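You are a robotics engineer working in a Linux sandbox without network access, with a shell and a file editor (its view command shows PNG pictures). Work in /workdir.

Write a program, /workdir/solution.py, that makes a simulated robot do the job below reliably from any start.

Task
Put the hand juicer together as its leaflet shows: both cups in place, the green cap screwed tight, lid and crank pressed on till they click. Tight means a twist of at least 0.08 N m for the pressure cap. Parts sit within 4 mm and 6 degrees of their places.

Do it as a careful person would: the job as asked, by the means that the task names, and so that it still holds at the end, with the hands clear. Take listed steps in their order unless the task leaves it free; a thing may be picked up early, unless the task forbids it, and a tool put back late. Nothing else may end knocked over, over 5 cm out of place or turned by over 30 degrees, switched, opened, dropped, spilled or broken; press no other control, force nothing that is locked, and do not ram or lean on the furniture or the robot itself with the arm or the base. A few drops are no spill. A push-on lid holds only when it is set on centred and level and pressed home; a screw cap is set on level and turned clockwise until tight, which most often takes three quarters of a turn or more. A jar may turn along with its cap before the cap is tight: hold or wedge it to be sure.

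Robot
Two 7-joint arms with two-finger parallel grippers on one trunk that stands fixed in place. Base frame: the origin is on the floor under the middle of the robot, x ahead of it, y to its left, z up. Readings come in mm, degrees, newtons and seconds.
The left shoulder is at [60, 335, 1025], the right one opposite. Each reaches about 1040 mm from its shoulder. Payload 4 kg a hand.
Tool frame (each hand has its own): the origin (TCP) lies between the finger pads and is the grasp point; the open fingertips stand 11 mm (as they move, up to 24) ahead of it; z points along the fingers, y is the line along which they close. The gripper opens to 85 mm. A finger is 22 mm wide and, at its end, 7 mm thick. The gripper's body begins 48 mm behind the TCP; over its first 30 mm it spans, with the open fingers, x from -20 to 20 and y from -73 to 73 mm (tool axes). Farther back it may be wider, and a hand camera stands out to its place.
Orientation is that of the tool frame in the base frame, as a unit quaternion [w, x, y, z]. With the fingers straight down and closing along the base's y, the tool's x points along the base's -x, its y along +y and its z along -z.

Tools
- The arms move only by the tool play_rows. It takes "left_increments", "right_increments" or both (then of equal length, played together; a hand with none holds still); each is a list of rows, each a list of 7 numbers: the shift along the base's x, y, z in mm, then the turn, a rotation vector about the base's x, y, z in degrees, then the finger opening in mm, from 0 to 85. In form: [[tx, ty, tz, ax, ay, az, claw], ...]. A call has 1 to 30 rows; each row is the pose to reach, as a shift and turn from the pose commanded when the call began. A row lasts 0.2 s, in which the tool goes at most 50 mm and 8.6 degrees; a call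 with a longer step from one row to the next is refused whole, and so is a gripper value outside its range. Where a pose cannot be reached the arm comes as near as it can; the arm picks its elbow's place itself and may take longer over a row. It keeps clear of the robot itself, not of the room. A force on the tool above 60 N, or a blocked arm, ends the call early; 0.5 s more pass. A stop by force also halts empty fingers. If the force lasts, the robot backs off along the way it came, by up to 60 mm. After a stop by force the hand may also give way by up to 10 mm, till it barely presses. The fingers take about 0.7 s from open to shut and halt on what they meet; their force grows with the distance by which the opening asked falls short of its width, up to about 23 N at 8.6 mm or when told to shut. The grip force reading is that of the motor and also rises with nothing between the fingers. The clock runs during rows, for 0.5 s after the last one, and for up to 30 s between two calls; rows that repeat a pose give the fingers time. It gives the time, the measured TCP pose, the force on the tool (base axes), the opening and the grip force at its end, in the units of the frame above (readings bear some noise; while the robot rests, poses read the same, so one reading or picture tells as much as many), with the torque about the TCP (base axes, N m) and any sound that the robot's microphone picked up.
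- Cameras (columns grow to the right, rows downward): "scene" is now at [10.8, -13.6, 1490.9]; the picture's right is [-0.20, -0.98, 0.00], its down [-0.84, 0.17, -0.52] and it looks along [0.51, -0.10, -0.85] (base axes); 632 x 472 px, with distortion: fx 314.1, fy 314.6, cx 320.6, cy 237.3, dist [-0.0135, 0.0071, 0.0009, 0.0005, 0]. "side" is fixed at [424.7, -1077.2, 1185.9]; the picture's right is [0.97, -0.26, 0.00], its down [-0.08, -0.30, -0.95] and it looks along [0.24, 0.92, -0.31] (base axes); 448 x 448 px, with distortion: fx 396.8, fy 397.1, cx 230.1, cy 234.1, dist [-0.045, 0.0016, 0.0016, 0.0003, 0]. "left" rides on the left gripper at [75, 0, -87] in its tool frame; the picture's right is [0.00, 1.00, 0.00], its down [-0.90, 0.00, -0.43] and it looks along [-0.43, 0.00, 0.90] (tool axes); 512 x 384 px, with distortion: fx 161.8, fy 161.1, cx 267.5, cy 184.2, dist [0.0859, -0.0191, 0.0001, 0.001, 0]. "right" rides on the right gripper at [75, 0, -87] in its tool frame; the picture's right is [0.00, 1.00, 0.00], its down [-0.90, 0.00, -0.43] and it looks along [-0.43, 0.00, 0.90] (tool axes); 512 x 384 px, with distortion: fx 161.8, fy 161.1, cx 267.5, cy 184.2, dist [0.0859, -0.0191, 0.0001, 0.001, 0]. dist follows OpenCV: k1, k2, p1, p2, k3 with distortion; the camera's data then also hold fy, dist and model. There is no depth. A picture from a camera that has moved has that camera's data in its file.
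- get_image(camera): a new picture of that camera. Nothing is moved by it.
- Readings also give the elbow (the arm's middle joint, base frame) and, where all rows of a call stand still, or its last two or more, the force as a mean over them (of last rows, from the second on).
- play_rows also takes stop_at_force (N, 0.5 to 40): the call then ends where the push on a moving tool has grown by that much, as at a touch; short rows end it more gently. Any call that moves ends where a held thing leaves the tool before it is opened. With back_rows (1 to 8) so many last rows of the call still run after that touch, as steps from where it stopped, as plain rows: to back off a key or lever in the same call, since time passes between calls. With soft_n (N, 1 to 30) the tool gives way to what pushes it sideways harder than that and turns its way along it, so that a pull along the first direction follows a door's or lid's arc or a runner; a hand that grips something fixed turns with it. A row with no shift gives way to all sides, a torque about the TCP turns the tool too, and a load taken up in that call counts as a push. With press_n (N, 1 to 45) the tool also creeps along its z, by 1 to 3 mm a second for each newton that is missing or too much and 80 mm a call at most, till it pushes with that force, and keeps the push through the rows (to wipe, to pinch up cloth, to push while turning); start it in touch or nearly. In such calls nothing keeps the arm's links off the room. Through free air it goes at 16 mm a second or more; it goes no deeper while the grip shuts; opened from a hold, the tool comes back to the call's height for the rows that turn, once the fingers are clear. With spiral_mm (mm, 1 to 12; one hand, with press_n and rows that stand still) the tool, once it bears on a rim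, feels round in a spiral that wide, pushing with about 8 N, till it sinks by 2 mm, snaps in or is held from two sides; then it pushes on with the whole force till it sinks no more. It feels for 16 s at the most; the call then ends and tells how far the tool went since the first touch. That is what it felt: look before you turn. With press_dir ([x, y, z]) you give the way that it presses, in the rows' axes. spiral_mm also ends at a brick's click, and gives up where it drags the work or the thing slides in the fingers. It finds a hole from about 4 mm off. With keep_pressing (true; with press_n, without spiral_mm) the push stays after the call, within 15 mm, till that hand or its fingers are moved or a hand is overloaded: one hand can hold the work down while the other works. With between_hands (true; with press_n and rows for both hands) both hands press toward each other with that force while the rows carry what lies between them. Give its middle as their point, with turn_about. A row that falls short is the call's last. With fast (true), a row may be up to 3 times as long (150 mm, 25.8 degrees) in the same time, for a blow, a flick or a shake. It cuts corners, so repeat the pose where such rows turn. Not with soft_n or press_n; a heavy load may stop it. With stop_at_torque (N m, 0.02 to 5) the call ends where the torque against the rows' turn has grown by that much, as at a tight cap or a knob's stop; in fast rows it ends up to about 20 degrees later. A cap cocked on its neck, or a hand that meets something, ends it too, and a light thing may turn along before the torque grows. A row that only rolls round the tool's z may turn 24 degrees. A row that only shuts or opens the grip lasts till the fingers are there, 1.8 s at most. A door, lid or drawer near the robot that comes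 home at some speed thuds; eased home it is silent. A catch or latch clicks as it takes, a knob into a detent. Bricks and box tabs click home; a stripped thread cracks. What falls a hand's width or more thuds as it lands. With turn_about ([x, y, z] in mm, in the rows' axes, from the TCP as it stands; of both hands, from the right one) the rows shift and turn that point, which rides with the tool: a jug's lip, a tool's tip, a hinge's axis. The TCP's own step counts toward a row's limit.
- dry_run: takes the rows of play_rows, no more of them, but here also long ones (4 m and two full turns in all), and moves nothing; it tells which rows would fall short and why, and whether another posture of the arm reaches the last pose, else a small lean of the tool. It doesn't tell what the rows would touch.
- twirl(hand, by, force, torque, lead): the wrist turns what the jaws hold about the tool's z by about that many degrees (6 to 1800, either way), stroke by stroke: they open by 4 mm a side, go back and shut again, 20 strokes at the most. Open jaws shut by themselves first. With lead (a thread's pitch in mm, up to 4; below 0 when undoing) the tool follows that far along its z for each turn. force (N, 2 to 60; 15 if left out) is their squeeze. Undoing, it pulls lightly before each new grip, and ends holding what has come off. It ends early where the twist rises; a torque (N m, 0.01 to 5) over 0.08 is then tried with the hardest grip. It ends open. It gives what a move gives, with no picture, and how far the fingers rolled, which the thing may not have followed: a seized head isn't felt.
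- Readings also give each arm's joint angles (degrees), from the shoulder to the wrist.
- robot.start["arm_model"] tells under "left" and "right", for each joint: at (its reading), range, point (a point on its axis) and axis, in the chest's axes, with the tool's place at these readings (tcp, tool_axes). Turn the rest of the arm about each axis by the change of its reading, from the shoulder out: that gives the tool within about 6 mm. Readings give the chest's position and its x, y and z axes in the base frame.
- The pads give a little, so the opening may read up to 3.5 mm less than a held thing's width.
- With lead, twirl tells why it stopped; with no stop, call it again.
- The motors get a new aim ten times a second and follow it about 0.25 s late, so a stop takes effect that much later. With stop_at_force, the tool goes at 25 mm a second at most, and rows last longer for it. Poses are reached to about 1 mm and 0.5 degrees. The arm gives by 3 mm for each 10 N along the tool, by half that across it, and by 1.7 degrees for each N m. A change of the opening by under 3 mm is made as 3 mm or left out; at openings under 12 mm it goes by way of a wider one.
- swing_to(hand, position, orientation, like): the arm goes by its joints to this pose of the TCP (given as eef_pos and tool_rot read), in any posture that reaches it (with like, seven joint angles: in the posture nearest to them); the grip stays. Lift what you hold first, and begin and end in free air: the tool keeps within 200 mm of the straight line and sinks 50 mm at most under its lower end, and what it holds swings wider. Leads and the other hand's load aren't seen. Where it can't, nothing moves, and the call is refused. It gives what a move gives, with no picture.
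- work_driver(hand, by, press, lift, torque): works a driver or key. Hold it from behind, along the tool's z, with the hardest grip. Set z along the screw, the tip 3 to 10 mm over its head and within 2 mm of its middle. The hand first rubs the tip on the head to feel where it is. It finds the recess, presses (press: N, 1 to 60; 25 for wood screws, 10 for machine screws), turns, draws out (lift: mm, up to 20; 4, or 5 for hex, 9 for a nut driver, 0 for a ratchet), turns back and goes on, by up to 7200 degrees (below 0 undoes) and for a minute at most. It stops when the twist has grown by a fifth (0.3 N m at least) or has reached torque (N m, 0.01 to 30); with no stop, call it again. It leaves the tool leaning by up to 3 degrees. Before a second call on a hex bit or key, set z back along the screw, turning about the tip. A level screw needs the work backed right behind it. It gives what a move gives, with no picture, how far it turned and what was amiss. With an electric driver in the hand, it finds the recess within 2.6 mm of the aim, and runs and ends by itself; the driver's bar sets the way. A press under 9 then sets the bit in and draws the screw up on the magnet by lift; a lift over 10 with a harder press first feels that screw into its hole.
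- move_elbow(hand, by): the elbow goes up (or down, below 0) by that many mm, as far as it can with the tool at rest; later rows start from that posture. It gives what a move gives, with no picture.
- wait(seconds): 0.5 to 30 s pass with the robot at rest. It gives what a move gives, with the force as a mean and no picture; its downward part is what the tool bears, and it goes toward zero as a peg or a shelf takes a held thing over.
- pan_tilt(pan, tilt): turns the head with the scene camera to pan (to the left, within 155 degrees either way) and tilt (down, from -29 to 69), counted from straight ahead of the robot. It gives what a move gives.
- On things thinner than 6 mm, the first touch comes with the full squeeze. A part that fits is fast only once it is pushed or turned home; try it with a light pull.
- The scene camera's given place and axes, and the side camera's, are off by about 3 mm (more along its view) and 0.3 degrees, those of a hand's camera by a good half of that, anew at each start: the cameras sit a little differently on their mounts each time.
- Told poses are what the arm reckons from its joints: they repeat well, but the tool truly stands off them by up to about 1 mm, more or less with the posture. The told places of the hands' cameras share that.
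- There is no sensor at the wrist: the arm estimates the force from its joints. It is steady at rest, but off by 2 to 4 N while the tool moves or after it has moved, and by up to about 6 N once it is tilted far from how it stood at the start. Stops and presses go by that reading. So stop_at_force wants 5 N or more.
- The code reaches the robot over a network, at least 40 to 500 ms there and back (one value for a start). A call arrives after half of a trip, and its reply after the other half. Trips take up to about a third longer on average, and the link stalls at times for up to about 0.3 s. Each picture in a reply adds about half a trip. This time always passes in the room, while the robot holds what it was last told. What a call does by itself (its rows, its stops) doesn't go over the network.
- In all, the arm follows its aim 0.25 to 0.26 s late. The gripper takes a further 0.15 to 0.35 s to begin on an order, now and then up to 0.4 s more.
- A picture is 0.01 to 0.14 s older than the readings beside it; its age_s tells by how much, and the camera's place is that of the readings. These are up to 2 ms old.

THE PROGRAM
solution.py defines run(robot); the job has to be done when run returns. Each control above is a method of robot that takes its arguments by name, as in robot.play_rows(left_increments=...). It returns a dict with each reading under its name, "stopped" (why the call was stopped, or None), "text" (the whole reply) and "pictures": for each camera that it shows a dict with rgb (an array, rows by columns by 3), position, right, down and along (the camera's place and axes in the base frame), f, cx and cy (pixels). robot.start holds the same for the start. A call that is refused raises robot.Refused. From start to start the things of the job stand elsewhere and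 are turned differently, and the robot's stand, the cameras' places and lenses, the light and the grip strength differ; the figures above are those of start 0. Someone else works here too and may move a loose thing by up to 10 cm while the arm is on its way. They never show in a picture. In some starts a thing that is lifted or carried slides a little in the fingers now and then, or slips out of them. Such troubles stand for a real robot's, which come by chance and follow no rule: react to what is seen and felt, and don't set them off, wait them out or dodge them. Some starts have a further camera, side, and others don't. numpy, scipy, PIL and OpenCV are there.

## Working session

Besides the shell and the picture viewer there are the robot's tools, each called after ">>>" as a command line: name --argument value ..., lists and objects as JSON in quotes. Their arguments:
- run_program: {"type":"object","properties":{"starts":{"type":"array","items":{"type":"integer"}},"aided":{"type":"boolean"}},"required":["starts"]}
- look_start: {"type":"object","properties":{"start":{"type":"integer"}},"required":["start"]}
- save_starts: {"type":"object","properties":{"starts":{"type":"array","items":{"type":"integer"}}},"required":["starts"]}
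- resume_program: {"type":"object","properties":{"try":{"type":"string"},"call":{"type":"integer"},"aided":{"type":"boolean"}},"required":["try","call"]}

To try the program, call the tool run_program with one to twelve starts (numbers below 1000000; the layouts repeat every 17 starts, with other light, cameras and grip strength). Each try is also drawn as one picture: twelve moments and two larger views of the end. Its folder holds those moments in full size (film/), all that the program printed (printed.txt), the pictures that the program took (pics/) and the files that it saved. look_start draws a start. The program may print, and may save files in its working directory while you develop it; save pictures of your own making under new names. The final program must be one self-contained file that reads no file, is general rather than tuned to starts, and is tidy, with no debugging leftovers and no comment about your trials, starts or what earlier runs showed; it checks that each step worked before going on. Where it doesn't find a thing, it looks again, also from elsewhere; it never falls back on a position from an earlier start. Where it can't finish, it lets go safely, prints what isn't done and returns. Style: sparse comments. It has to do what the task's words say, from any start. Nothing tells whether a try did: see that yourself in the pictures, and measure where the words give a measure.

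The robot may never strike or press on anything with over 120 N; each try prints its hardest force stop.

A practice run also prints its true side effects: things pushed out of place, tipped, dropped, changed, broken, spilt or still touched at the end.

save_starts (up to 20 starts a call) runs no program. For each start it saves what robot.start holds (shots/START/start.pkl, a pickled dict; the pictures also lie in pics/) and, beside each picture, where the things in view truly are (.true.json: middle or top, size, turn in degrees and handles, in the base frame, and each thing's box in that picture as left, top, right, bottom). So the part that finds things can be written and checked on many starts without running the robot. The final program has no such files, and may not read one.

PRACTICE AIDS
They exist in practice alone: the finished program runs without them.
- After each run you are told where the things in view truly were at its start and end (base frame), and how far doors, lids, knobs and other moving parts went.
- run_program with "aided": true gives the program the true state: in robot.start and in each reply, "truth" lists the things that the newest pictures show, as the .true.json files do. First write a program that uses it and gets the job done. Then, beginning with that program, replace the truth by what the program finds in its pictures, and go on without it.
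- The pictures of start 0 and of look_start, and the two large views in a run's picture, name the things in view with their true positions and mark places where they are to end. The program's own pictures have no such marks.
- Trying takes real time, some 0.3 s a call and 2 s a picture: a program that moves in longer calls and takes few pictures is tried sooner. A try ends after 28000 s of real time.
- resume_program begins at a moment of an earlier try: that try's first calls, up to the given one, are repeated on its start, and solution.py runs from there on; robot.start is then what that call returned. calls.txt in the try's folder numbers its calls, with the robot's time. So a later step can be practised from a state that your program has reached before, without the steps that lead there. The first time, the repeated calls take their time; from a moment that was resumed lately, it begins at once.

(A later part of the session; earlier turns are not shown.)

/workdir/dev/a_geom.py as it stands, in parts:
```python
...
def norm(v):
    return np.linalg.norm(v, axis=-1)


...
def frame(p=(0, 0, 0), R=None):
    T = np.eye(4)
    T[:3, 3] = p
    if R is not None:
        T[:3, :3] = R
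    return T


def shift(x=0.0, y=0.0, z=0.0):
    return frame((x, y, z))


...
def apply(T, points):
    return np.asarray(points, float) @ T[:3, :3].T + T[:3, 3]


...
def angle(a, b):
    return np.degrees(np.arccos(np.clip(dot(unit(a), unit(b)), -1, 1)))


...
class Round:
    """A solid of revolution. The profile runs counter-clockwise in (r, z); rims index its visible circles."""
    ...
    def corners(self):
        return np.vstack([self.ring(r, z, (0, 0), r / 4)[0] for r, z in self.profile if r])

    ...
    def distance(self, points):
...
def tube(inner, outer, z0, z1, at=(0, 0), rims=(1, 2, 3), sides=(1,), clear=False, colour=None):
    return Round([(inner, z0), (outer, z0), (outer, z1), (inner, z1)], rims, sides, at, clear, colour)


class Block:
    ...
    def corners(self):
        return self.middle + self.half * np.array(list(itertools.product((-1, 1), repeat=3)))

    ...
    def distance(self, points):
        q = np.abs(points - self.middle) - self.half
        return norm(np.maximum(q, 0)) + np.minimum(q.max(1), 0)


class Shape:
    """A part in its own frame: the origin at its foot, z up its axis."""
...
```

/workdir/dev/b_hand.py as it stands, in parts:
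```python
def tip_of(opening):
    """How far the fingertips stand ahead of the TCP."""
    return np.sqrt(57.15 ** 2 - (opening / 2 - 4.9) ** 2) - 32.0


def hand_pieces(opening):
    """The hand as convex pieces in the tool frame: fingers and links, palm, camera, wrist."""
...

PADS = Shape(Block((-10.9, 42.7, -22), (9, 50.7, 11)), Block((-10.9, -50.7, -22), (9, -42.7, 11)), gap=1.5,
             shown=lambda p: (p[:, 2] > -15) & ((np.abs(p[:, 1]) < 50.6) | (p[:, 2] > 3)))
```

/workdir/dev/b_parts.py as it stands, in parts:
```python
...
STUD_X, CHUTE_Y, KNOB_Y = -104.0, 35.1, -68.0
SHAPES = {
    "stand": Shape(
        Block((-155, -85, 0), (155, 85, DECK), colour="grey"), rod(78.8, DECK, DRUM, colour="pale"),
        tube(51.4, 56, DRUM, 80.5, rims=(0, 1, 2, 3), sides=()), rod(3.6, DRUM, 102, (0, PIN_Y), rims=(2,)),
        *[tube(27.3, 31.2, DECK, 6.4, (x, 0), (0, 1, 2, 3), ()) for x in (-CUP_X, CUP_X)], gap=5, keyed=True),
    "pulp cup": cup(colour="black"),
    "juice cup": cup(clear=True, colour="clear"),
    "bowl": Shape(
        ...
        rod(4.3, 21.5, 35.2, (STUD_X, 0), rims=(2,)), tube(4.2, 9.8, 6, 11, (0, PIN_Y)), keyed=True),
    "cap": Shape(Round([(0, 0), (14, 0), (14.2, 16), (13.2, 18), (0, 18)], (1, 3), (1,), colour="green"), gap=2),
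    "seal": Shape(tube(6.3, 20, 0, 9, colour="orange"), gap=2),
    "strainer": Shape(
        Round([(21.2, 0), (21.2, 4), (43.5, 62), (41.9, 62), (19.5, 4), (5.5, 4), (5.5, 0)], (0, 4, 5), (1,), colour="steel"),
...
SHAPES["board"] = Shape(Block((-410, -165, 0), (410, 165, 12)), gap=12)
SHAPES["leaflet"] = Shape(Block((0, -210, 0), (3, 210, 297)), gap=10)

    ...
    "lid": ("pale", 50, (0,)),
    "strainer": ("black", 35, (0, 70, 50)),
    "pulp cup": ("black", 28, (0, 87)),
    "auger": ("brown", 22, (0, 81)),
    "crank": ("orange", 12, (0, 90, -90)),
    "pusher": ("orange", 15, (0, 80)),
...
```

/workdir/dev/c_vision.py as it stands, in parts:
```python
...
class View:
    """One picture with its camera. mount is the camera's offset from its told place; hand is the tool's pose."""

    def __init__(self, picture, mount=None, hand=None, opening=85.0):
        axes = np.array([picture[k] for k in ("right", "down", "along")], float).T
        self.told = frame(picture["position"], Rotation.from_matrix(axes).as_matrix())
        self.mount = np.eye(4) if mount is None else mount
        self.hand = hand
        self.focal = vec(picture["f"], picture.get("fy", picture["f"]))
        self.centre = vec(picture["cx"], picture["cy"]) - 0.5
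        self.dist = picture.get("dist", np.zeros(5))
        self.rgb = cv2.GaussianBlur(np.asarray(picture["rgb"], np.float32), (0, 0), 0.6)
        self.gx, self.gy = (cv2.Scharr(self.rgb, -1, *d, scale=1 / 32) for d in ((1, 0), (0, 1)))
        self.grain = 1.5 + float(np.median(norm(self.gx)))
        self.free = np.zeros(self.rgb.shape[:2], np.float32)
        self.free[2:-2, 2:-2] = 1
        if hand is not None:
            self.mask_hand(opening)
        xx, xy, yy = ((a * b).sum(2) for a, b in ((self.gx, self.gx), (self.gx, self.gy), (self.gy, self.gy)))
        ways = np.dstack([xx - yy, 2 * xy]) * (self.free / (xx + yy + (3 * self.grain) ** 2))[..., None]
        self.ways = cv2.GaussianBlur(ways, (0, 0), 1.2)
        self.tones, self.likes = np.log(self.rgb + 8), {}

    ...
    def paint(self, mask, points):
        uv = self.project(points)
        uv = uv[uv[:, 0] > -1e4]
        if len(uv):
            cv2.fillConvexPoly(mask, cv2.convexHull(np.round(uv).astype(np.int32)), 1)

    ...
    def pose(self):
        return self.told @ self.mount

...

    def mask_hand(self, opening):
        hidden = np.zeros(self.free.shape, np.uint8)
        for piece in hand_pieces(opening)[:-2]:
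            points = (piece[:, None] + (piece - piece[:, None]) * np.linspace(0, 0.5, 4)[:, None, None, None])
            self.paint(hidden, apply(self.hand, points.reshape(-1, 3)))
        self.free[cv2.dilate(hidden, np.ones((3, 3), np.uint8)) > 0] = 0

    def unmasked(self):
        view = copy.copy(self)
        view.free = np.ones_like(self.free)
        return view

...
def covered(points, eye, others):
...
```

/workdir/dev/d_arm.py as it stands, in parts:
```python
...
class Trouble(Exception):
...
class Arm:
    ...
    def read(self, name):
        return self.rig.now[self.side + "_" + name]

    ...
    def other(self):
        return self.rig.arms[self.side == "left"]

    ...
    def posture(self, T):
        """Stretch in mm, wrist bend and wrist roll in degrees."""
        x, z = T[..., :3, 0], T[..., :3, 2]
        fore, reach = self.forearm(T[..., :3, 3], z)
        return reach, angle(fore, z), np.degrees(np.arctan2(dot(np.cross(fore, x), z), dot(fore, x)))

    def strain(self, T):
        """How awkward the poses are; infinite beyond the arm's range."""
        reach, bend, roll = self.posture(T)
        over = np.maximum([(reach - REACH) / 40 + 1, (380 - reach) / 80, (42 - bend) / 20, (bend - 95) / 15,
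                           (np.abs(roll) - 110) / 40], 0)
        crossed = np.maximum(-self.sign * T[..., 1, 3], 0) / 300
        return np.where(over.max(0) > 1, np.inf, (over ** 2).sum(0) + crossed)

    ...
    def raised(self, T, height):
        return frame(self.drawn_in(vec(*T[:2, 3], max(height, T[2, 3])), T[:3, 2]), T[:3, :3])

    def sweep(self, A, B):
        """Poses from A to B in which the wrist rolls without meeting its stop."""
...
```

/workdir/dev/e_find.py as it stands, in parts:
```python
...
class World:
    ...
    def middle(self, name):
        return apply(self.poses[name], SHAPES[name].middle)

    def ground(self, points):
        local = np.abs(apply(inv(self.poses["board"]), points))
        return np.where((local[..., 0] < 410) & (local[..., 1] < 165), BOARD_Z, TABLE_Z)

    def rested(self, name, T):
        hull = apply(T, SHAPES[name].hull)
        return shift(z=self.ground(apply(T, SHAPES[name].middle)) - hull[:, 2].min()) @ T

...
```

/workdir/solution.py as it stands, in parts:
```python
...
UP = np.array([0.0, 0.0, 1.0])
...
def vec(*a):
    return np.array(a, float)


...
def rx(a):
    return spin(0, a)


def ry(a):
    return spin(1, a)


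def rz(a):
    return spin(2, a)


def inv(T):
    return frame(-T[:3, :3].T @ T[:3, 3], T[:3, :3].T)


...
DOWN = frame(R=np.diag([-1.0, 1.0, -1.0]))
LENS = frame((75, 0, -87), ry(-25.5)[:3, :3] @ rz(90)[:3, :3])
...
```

View /workdir/pics/s.png

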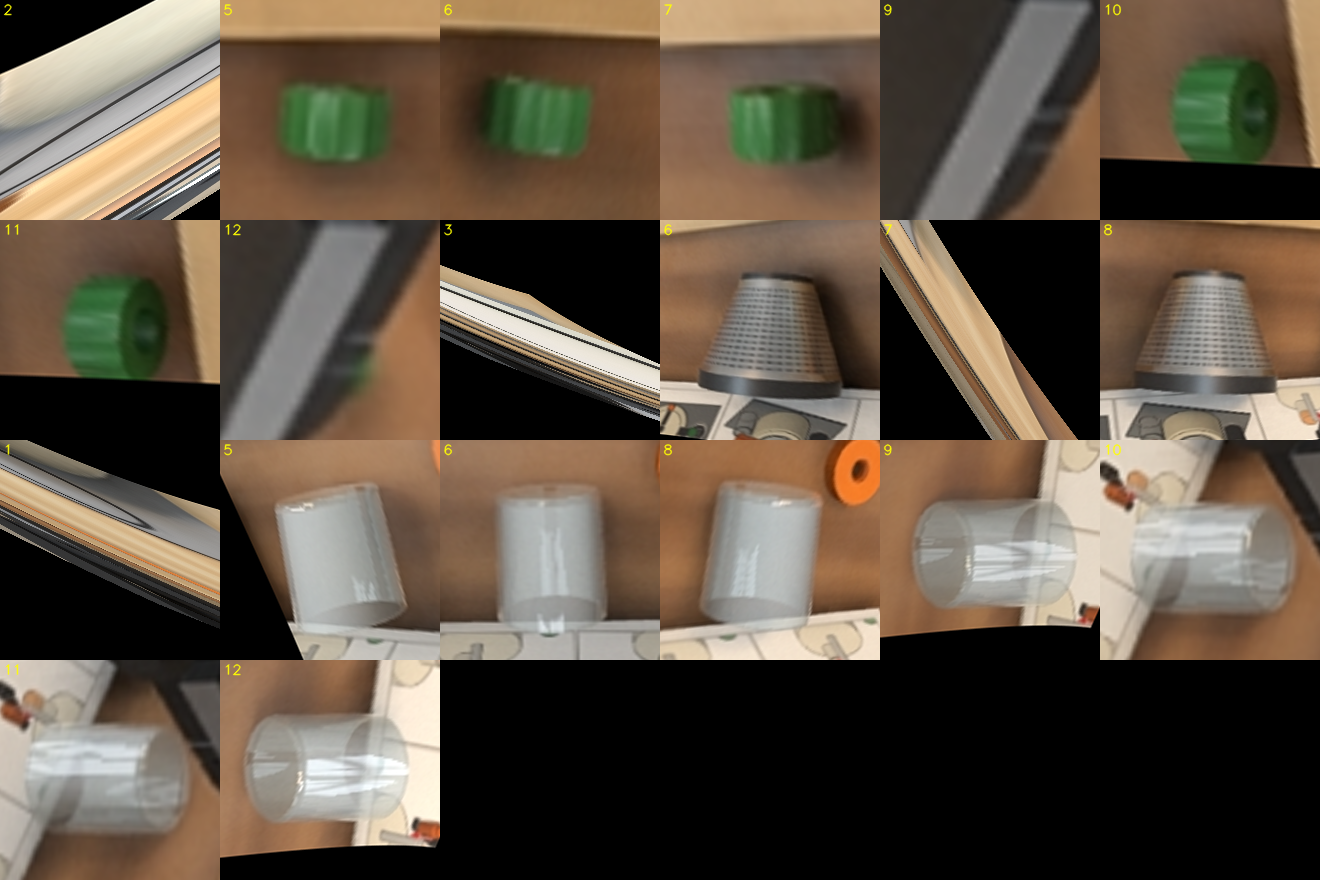

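```bash
cd /workdir/dev; python3 - <<'E'
s=open('b_parts.py').read()
s=s.replace('''Shape(Round([(0, 0), (14, 0), (14.2, 16), (13.2, 18), (0, 18)], (1, 3), (1,), colour="green"), gap=2)''',
'''Shape(Round([(6, 0), (14, 0), (14.2, 16), (13.2, 18), (0, 18), (0, 14), (6, 14)], (0, 1, 3), (1,), colour="green"), gap=2)''')
s=s.replace('''SHAPES["leaflet"]''','''SHAPES["ring"] = Shape(tube(17, 20, 0, 5, colour="brown"), gap=2)
SHAPES["leaflet"]''')
s=s.replace('"strainer": ("black", 35, (0, 70, 50))','"strainer": ("steel", 35, (0, 69, 50))')
s=s.replace('(0, 90, -90)','(0, 86, -86)')
open('b_parts.py','w').write(s)

s=open('c_vision.py').read()
old=s[s.index("    def mask_hand"):s.index("    def unmasked")]
new='''    def mask(self, T, pieces):
        """Leaves out the pixels that these pieces of a hand at T cover."""
        hidden = np.zeros(self.free.shape, np.uint8)
        for piece in pieces:
            self.paint(hidden, apply(T, filled(piece)))
        self.free[cv2.dilate(hidden, np.ones((3, 3), np.uint8)) > 0] = 0

'''
s=s.replace(old,new)
s=s.replace('def __init__(self, picture, mount=None, hand=None, opening=85.0):','def __init__(self, picture, mount, hand=None, opening=85.0, strangers=()):')
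s=s.replace('self.mount = np.eye(4) if mount is None else mount\n        self.hand = hand','self.mount, self.hand = mount, hand')
s=s.replace('''            self.mask_hand(opening)
''','''            self.mask(hand, hand_pieces(opening)[:-2])
        for T, width in strangers:
            self.mask(T, hand_pieces(width))
''')
s=s.replace('''hand is the tool's pose."""''','''hand is the tool that bears it."""''')
open('c_vision.py','w').write(s)

s=open('b_hand.py').read()
s=s.replace('''PADS = Shape''','''def filled(corners):
    return (corners[:, None] + (corners - corners[:, None]) * np.linspace(0, 0.5, 4)[:, None, None, None]).reshape(-1, 3)


@functools.lru_cache(None)
def hand_hulls(opening):
    return [(p.min(0), p.max(0), np.unique(ConvexHull(p).equations.round(5), axis=0)) for p in hand_pieces(opening)]


def hand_gaps(T, opening, cloud, far=30.0):
    """For each piece of the hand, how near the points come to it; below zero if they are inside."""
    p = apply(inv(T), cloud)
    p = p[(np.abs(p[:, 0] - 25) < 80 + far) & (np.abs(p[:, 1]) < 75 + far) & (p[:, 2] < 25 + far)]
    gaps = []
    for low, high, planes in hand_hulls(round(opening)):
        boxed = np.maximum(low - p, p - high).max(1)
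        near = boxed < far
        gaps.append(np.maximum((p[near] @ planes[:, :3].T + planes[:, 3]).max(1), boxed[near]).min(initial=far))
    return np.array(gaps)


PADS = Shape''')
open('b_hand.py','w').write(s)
E
cat > f_plan.py <<'E'


# ---------------------------------------------------------------- planning

# Where a part is gripped: the axis and height, the width there, how far the fingertips reach past, a wall's radius.
Hold = namedtuple("Hold", "at height width depth radius", defaults=[0.0])
AXIS = (0, 0)
HOLDS = {
    "pulp cup": [Hold(AXIS, 48, 56.5, 12), Hold(AXIS, 34, 55, 8)],
    "juice cup": [Hold(AXIS, 48, 56.5, 12), Hold(AXIS, 34, 55, 8)],
    "bowl": [Hold(AXIS, 62, 10, 12), Hold(AXIS, 64, 4, 9, 53.3)],
    "cap": [Hold(AXIS, 11, 29, 4), Hold(AXIS, 14, 29, 2.5)],
    "seal": [Hold(AXIS, 5, 39, 3)],
    "strainer": [Hold(AXIS, 67, 4.5, 4, 43.5), Hold(AXIS, 24, 64, 8)],
    "auger": [Hold(AXIS, 122, 13.8, 12), Hold(AXIS, 85, 13.8, 4)],
    "lid": [Hold((0, CHUTE_Y), 42, 32.5, 10)],
    "pusher": [Hold(AXIS, 34, 33.6, 4)],
    "crank": [Hold(AXIS, 13, 25, 8), Hold((0, KNOB_Y), 33, 22.5, 7)],
}
LEANS = (0, 8, 16, 24, 35, 45, 55, 70, 90)
Grasp = namedtuple("Grasp", "hold lean kind point tool")
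Plan = namedtuple("Plan", "cost arm grasp opening goal")


@functools.lru_cache(None)
def grasps(name):
    found = []
    for (i, hold), lean, azimuth in itertools.product(enumerate(HOLDS[name]), sorted({s * a for a in LEANS for s in (-1, 1)}), range(0, 360, 15)):
        point = shift(*hold.at, hold.height) @ rz(azimuth) @ shift(y=hold.radius)
        for flip in (0, 180) if hold.radius else (0,):
            tool = point @ DOWN @ rz(flip) @ ry(lean) @ shift(z=hold.depth - tip_of(hold.width))
            found.append(Grasp(hold, lean, (i, lean, flip), point[:3, 3], tool))
    return found


def backed(T, distance):
    return T @ shift(z=-distance)


def shortfall(gap, least, ample):
    return np.inf if gap < least else 3 * (max(ample - gap, 0) / (ample - least)) ** 2


class Planner:
    """Chooses grasps, places, viewpoints and routes among the things of the world, less the one being handled."""

    def __init__(self, rig, world, name=None):
        self.rig, self.world, self.name = rig, world, name
        self.cloud = np.vstack([apply(T, shape.cloud) for shape, T in world.others(name, "board")])

    def floor_gap(self, points):
        return (points[:, 2] - self.world.ground(points, 4)).min()

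    def hand_over_floor(self, T, opening):
        return self.floor_gap(apply(T, np.vstack(hand_pieces(opening))))

    def load_gap(self, P, cloud):
        shape = SHAPES[self.name]
        near = apply(inv(P), cloud[norm(cloud - apply(P, shape.middle)) < shape.radius + 25])
        return shape.distance(near).min(initial=30)

    def room(self, arm, T, load=None):
        """The least gap round a hand at T, and round the part that it holds at the pose load in its own frame."""
        cloud = np.vstack([self.cloud, apply(arm.other.pose, hand_cloud())])
        gaps = [hand_gaps(T, arm.read("opening"), cloud).min(), self.hand_over_floor(T, arm.read("opening"))]
        if load is not None:
            gaps += [self.load_gap(T @ load, cloud), self.floor_gap(apply(T @ load, SHAPES[self.name].hull))]
        return min(gaps)

    def route(self, arm, B, load=None):
        """Poses that lead up, across and down to B, as low as is safe."""
        A, best = arm.pose, (0.0, None)
        for rise in range(0, 400, 25):
            top = min(A[2, 3], B[2, 3]) + rise
            a, b = arm.raised(A, top), arm.raised(B, top)
            across = [a] + arm.sweep(a, b)
            gap = np.inf
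            for T in across[::2] + across[1::2]:
                gap = min(gap, self.room(arm, T, load))
                if gap <= best[0]:
                    break
            else:
                up, down = ([arm.raised(E, z) for z in np.arange(E[2, 3] + 30, top, 30)] for E in (A, B))
                best = gap, up + across + down[::-1] + [B]
                if gap > 18:
                    break
        if best[0] < 4:
            raise Trouble("there is no clear way for the %s hand" % arm.side)
        return best[1]

    def viewpoint(self, arms, target, size, distance, slopes=(20, 40), earlier=(), avoid=None):
        """The arm and tool pose for a good look at the target from a new side."""
        upward = np.clip(30 - np.degrees(np.arctan(size / distance)), 0, 14)
        sights = np.array([frame(target) @ rz(a) @ ry(180 - s) @ shift(z=-distance) for a in range(0, 360, 30) for s in slopes])
        aims = np.array([rz(roll) @ inv(frame(LENS) @ ry(-upward) @ rx(side)) for roll in range(0, 360, 30) for side in (-25, 0, 25)])
        ways, poses = sights[:, :3, 2], sights[:, None] @ aims
        probes = target + 0.5 * min(size, 30) * vec((1, 0, 1), (-1, 0, 1), (0, 1, 1), (0, -1, 1))
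        others = self.world.others(self.name, "board")
        sight = 2.5 * np.maximum(ways[:, 0], 0) + [4 * covered(probes, S[:3, 3], others).mean() for S in sights]
        for eye in earlier:
            sight += np.maximum(60 - angle(ways, target - eye), 0) / 8
        costs = np.array([sight[:, None] + arm.strain(poses) + angle(poses[..., :3, 2], -UP) / 30
                          + norm(poses[..., :3, 3] - arm.pose[:3, 3]) / 400
                          + np.abs(arm.posture(poses)[2] - arm.posture(arm.pose)[2]) / 150 for arm in arms])
        for index in np.argsort(costs, None)[:min(300, np.isfinite(costs).sum())]:
            k, i, j = np.unravel_index(index, costs.shape)
            T = poses[i, j]
            if self.room(arms[k], T) > 20 and (avoid is None or hand_gaps(T, 85, avoid).min() > 20):
                return arms[k], T
        return None, None

    def at_part(self, P, grasp):
        """The tool's pose for this grasp of the part at P, lifted as need be to keep the fingers off the floor."""
        T = P @ grasp.tool
        return shift(z=max(0, 1.5 - self.hand_over_floor(T, grasp.hold.width))) @ T

    def pick_cost(self, arm, P, grasp):
        """What it costs to take the part at P this way, and the opening to come with."""
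        T, width = self.at_part(P, grasp), grasp.hold.width
        touch, own = apply(inv(T) @ P, grasp.point), apply(P, SHAPES[self.name].cloud)
        closed = hand_gaps(T, width, own, 5)
        if tip_of(width) - touch[2] < 2 or abs(touch[0]) > 7 or closed[:2].min() < -2.5 or closed[2:].min() < 0.3:
            return np.inf, None
        way_in = [T, backed(T, 22), backed(T, 45)] + [arm.raised(backed(T, 45), T[2, 3] + z) for z in (75, 120)]
        best = np.inf, None
        for spare, price in ((22, 0), (12, 1)):
            opening = min(width + spare, 85)
            cost = price + shortfall(min(hand_gaps(Q, opening, own, 5).min() for Q in way_in[:3]), 2, 4.5)
            cost += shortfall(self.hand_over_floor(T, opening), 0.8, 1.2) + 0.3 * arm.strain(way_in[2])
            for Q in way_in:
                if cost < best[0]:
                    cost += shortfall(hand_gaps(Q, opening, self.cloud, 12).min(), 2.5, 10) / 2
            if cost < best[0]:
                best = cost, opening
            if best[0] < 1:
                break
        return best[0] + norm(T[:3, 3] - (P @ grasp.tool)[:3, 3]) / 4, best[1]

    def put_cost(self, arm, P, grasp, entry):
        T, width = P @ grasp.tool, grasp.hold.width
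        if self.hand_over_floor(T, width) < 0.9:
            return np.inf
        cost = arm.strain(shift(z=entry) @ T) + 0.3 * arm.strain(backed(T, 45))
        for Q, spare in ((T, 10), (T, 0), (backed(T, 22), 10), (backed(T, 45), 10), (shift(z=entry / 2) @ T, 0), (shift(z=entry) @ T, 0)):
            if cost < np.inf:
                cost += shortfall(hand_gaps(Q, width + spare, self.cloud, 12).min(), 1.2, 8) / 3
        return cost

    def plan(self, goals, prices, entry, fitting, arms=None, extra=lambda goal: 0.0):
        """The cheapest way to bring the part to one of the goal poses by a grasp for which fitting gives a price."""
        P, goals, options = self.world.poses[self.name], np.array(goals), []
        usable = [g for g in grasps(self.name) if fitting(g) < np.inf]
        tools = P @ np.array([g.tool for g in usable])
        for arm in arms or self.rig.arms:
            costs = arm.strain(tools) + np.maximum(angle(tools[:, :3, 2], -UP) - 45, 0) / 10
            options += [(c + fitting(g), arm, g) for c, g in zip(costs, usable) if c < np.inf]
        best, extra, put = Plan(25.0, None, None, None, None), functools.lru_cache(None)(lambda i, f=extra: f(goals[i])), {}
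        for cost, arm, grasp in sorted(options, key=lambda o: o[0]):
            strains = arm.strain(goals @ grasp.tool) + prices
            if cost + strains.min() >= best.cost:
                continue
            more, opening = self.pick_cost(arm, P, grasp)
            for i in np.argsort(strains)[:40]:
                total = cost + more + strains[i]
                if total >= best.cost:
                    break
                key = arm, grasp.kind, (goals[i] @ grasp.tool).round(1).tobytes()
                if key not in put:
                    put[key] = self.put_cost(arm, goals[i], grasp, entry)
                total += put[key]
                if total < best.cost and total + extra(i) < best.cost:
                    best = Plan(total + extra(i), arm, grasp, opening, goals[i])
        return best if best.arm else None

    def free_places(self, R):
        """Poses on open parts of the board for the part turned by R and then to any heading, with their prices."""
        shape, stand = SHAPES[self.name], self.world.poses["stand"][:3, 3]
        size = norm((apply(R, shape.hull - shape.middle))[:, :2]).max()
        grid = np.mgrid[-390:391:30, -135:136:30, 12:13].reshape(3, -1).T
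        grid = apply(self.world.poses["board"], grid[(np.abs(grid[:, :2]) + size < (405, 160)).all(1)])
        gaps = cKDTree(self.cloud[:, :2]).query(grid[:, :2])[0] - size
        prices = (np.maximum(70 - gaps, 0) / 25 + np.abs(grid[:, 0] - 470) / 200 + np.abs(grid[:, 1] - stand[1]) / 200
                  + norm(grid - self.world.middle(self.name)) / 600)
        chosen = []
        for i in np.argsort(prices):
            if gaps[i] > 12 and len(chosen) < 8 and all(norm(grid[i] - grid[j]) > 55 for j in chosen):
                chosen.append(i)
        goals = [self.world.rested(self.name, frame(grid[i]) @ rz(a) @ R @ frame(-shape.middle)) for i in chosen for a in range(0, 360, 30)]
        return goals, np.repeat(prices[chosen], 12)
E
python3 - <<'E'
s=open('/workdir/dev/b_hand.py').read()
s=s.replace('''@functools.lru_cache(None)
def hand_hulls''','''@functools.lru_cache(None)
def hand_cloud():
    points = np.vstack([filled(p) for p in hand_pieces(85)])
    return np.unique(np.round(points / 12), axis=0) * 12


@functools.lru_cache(None)
def hand_hulls''')
open('/workdir/dev/b_hand.py','w').write(s)
E
```

```text
(no output)
```

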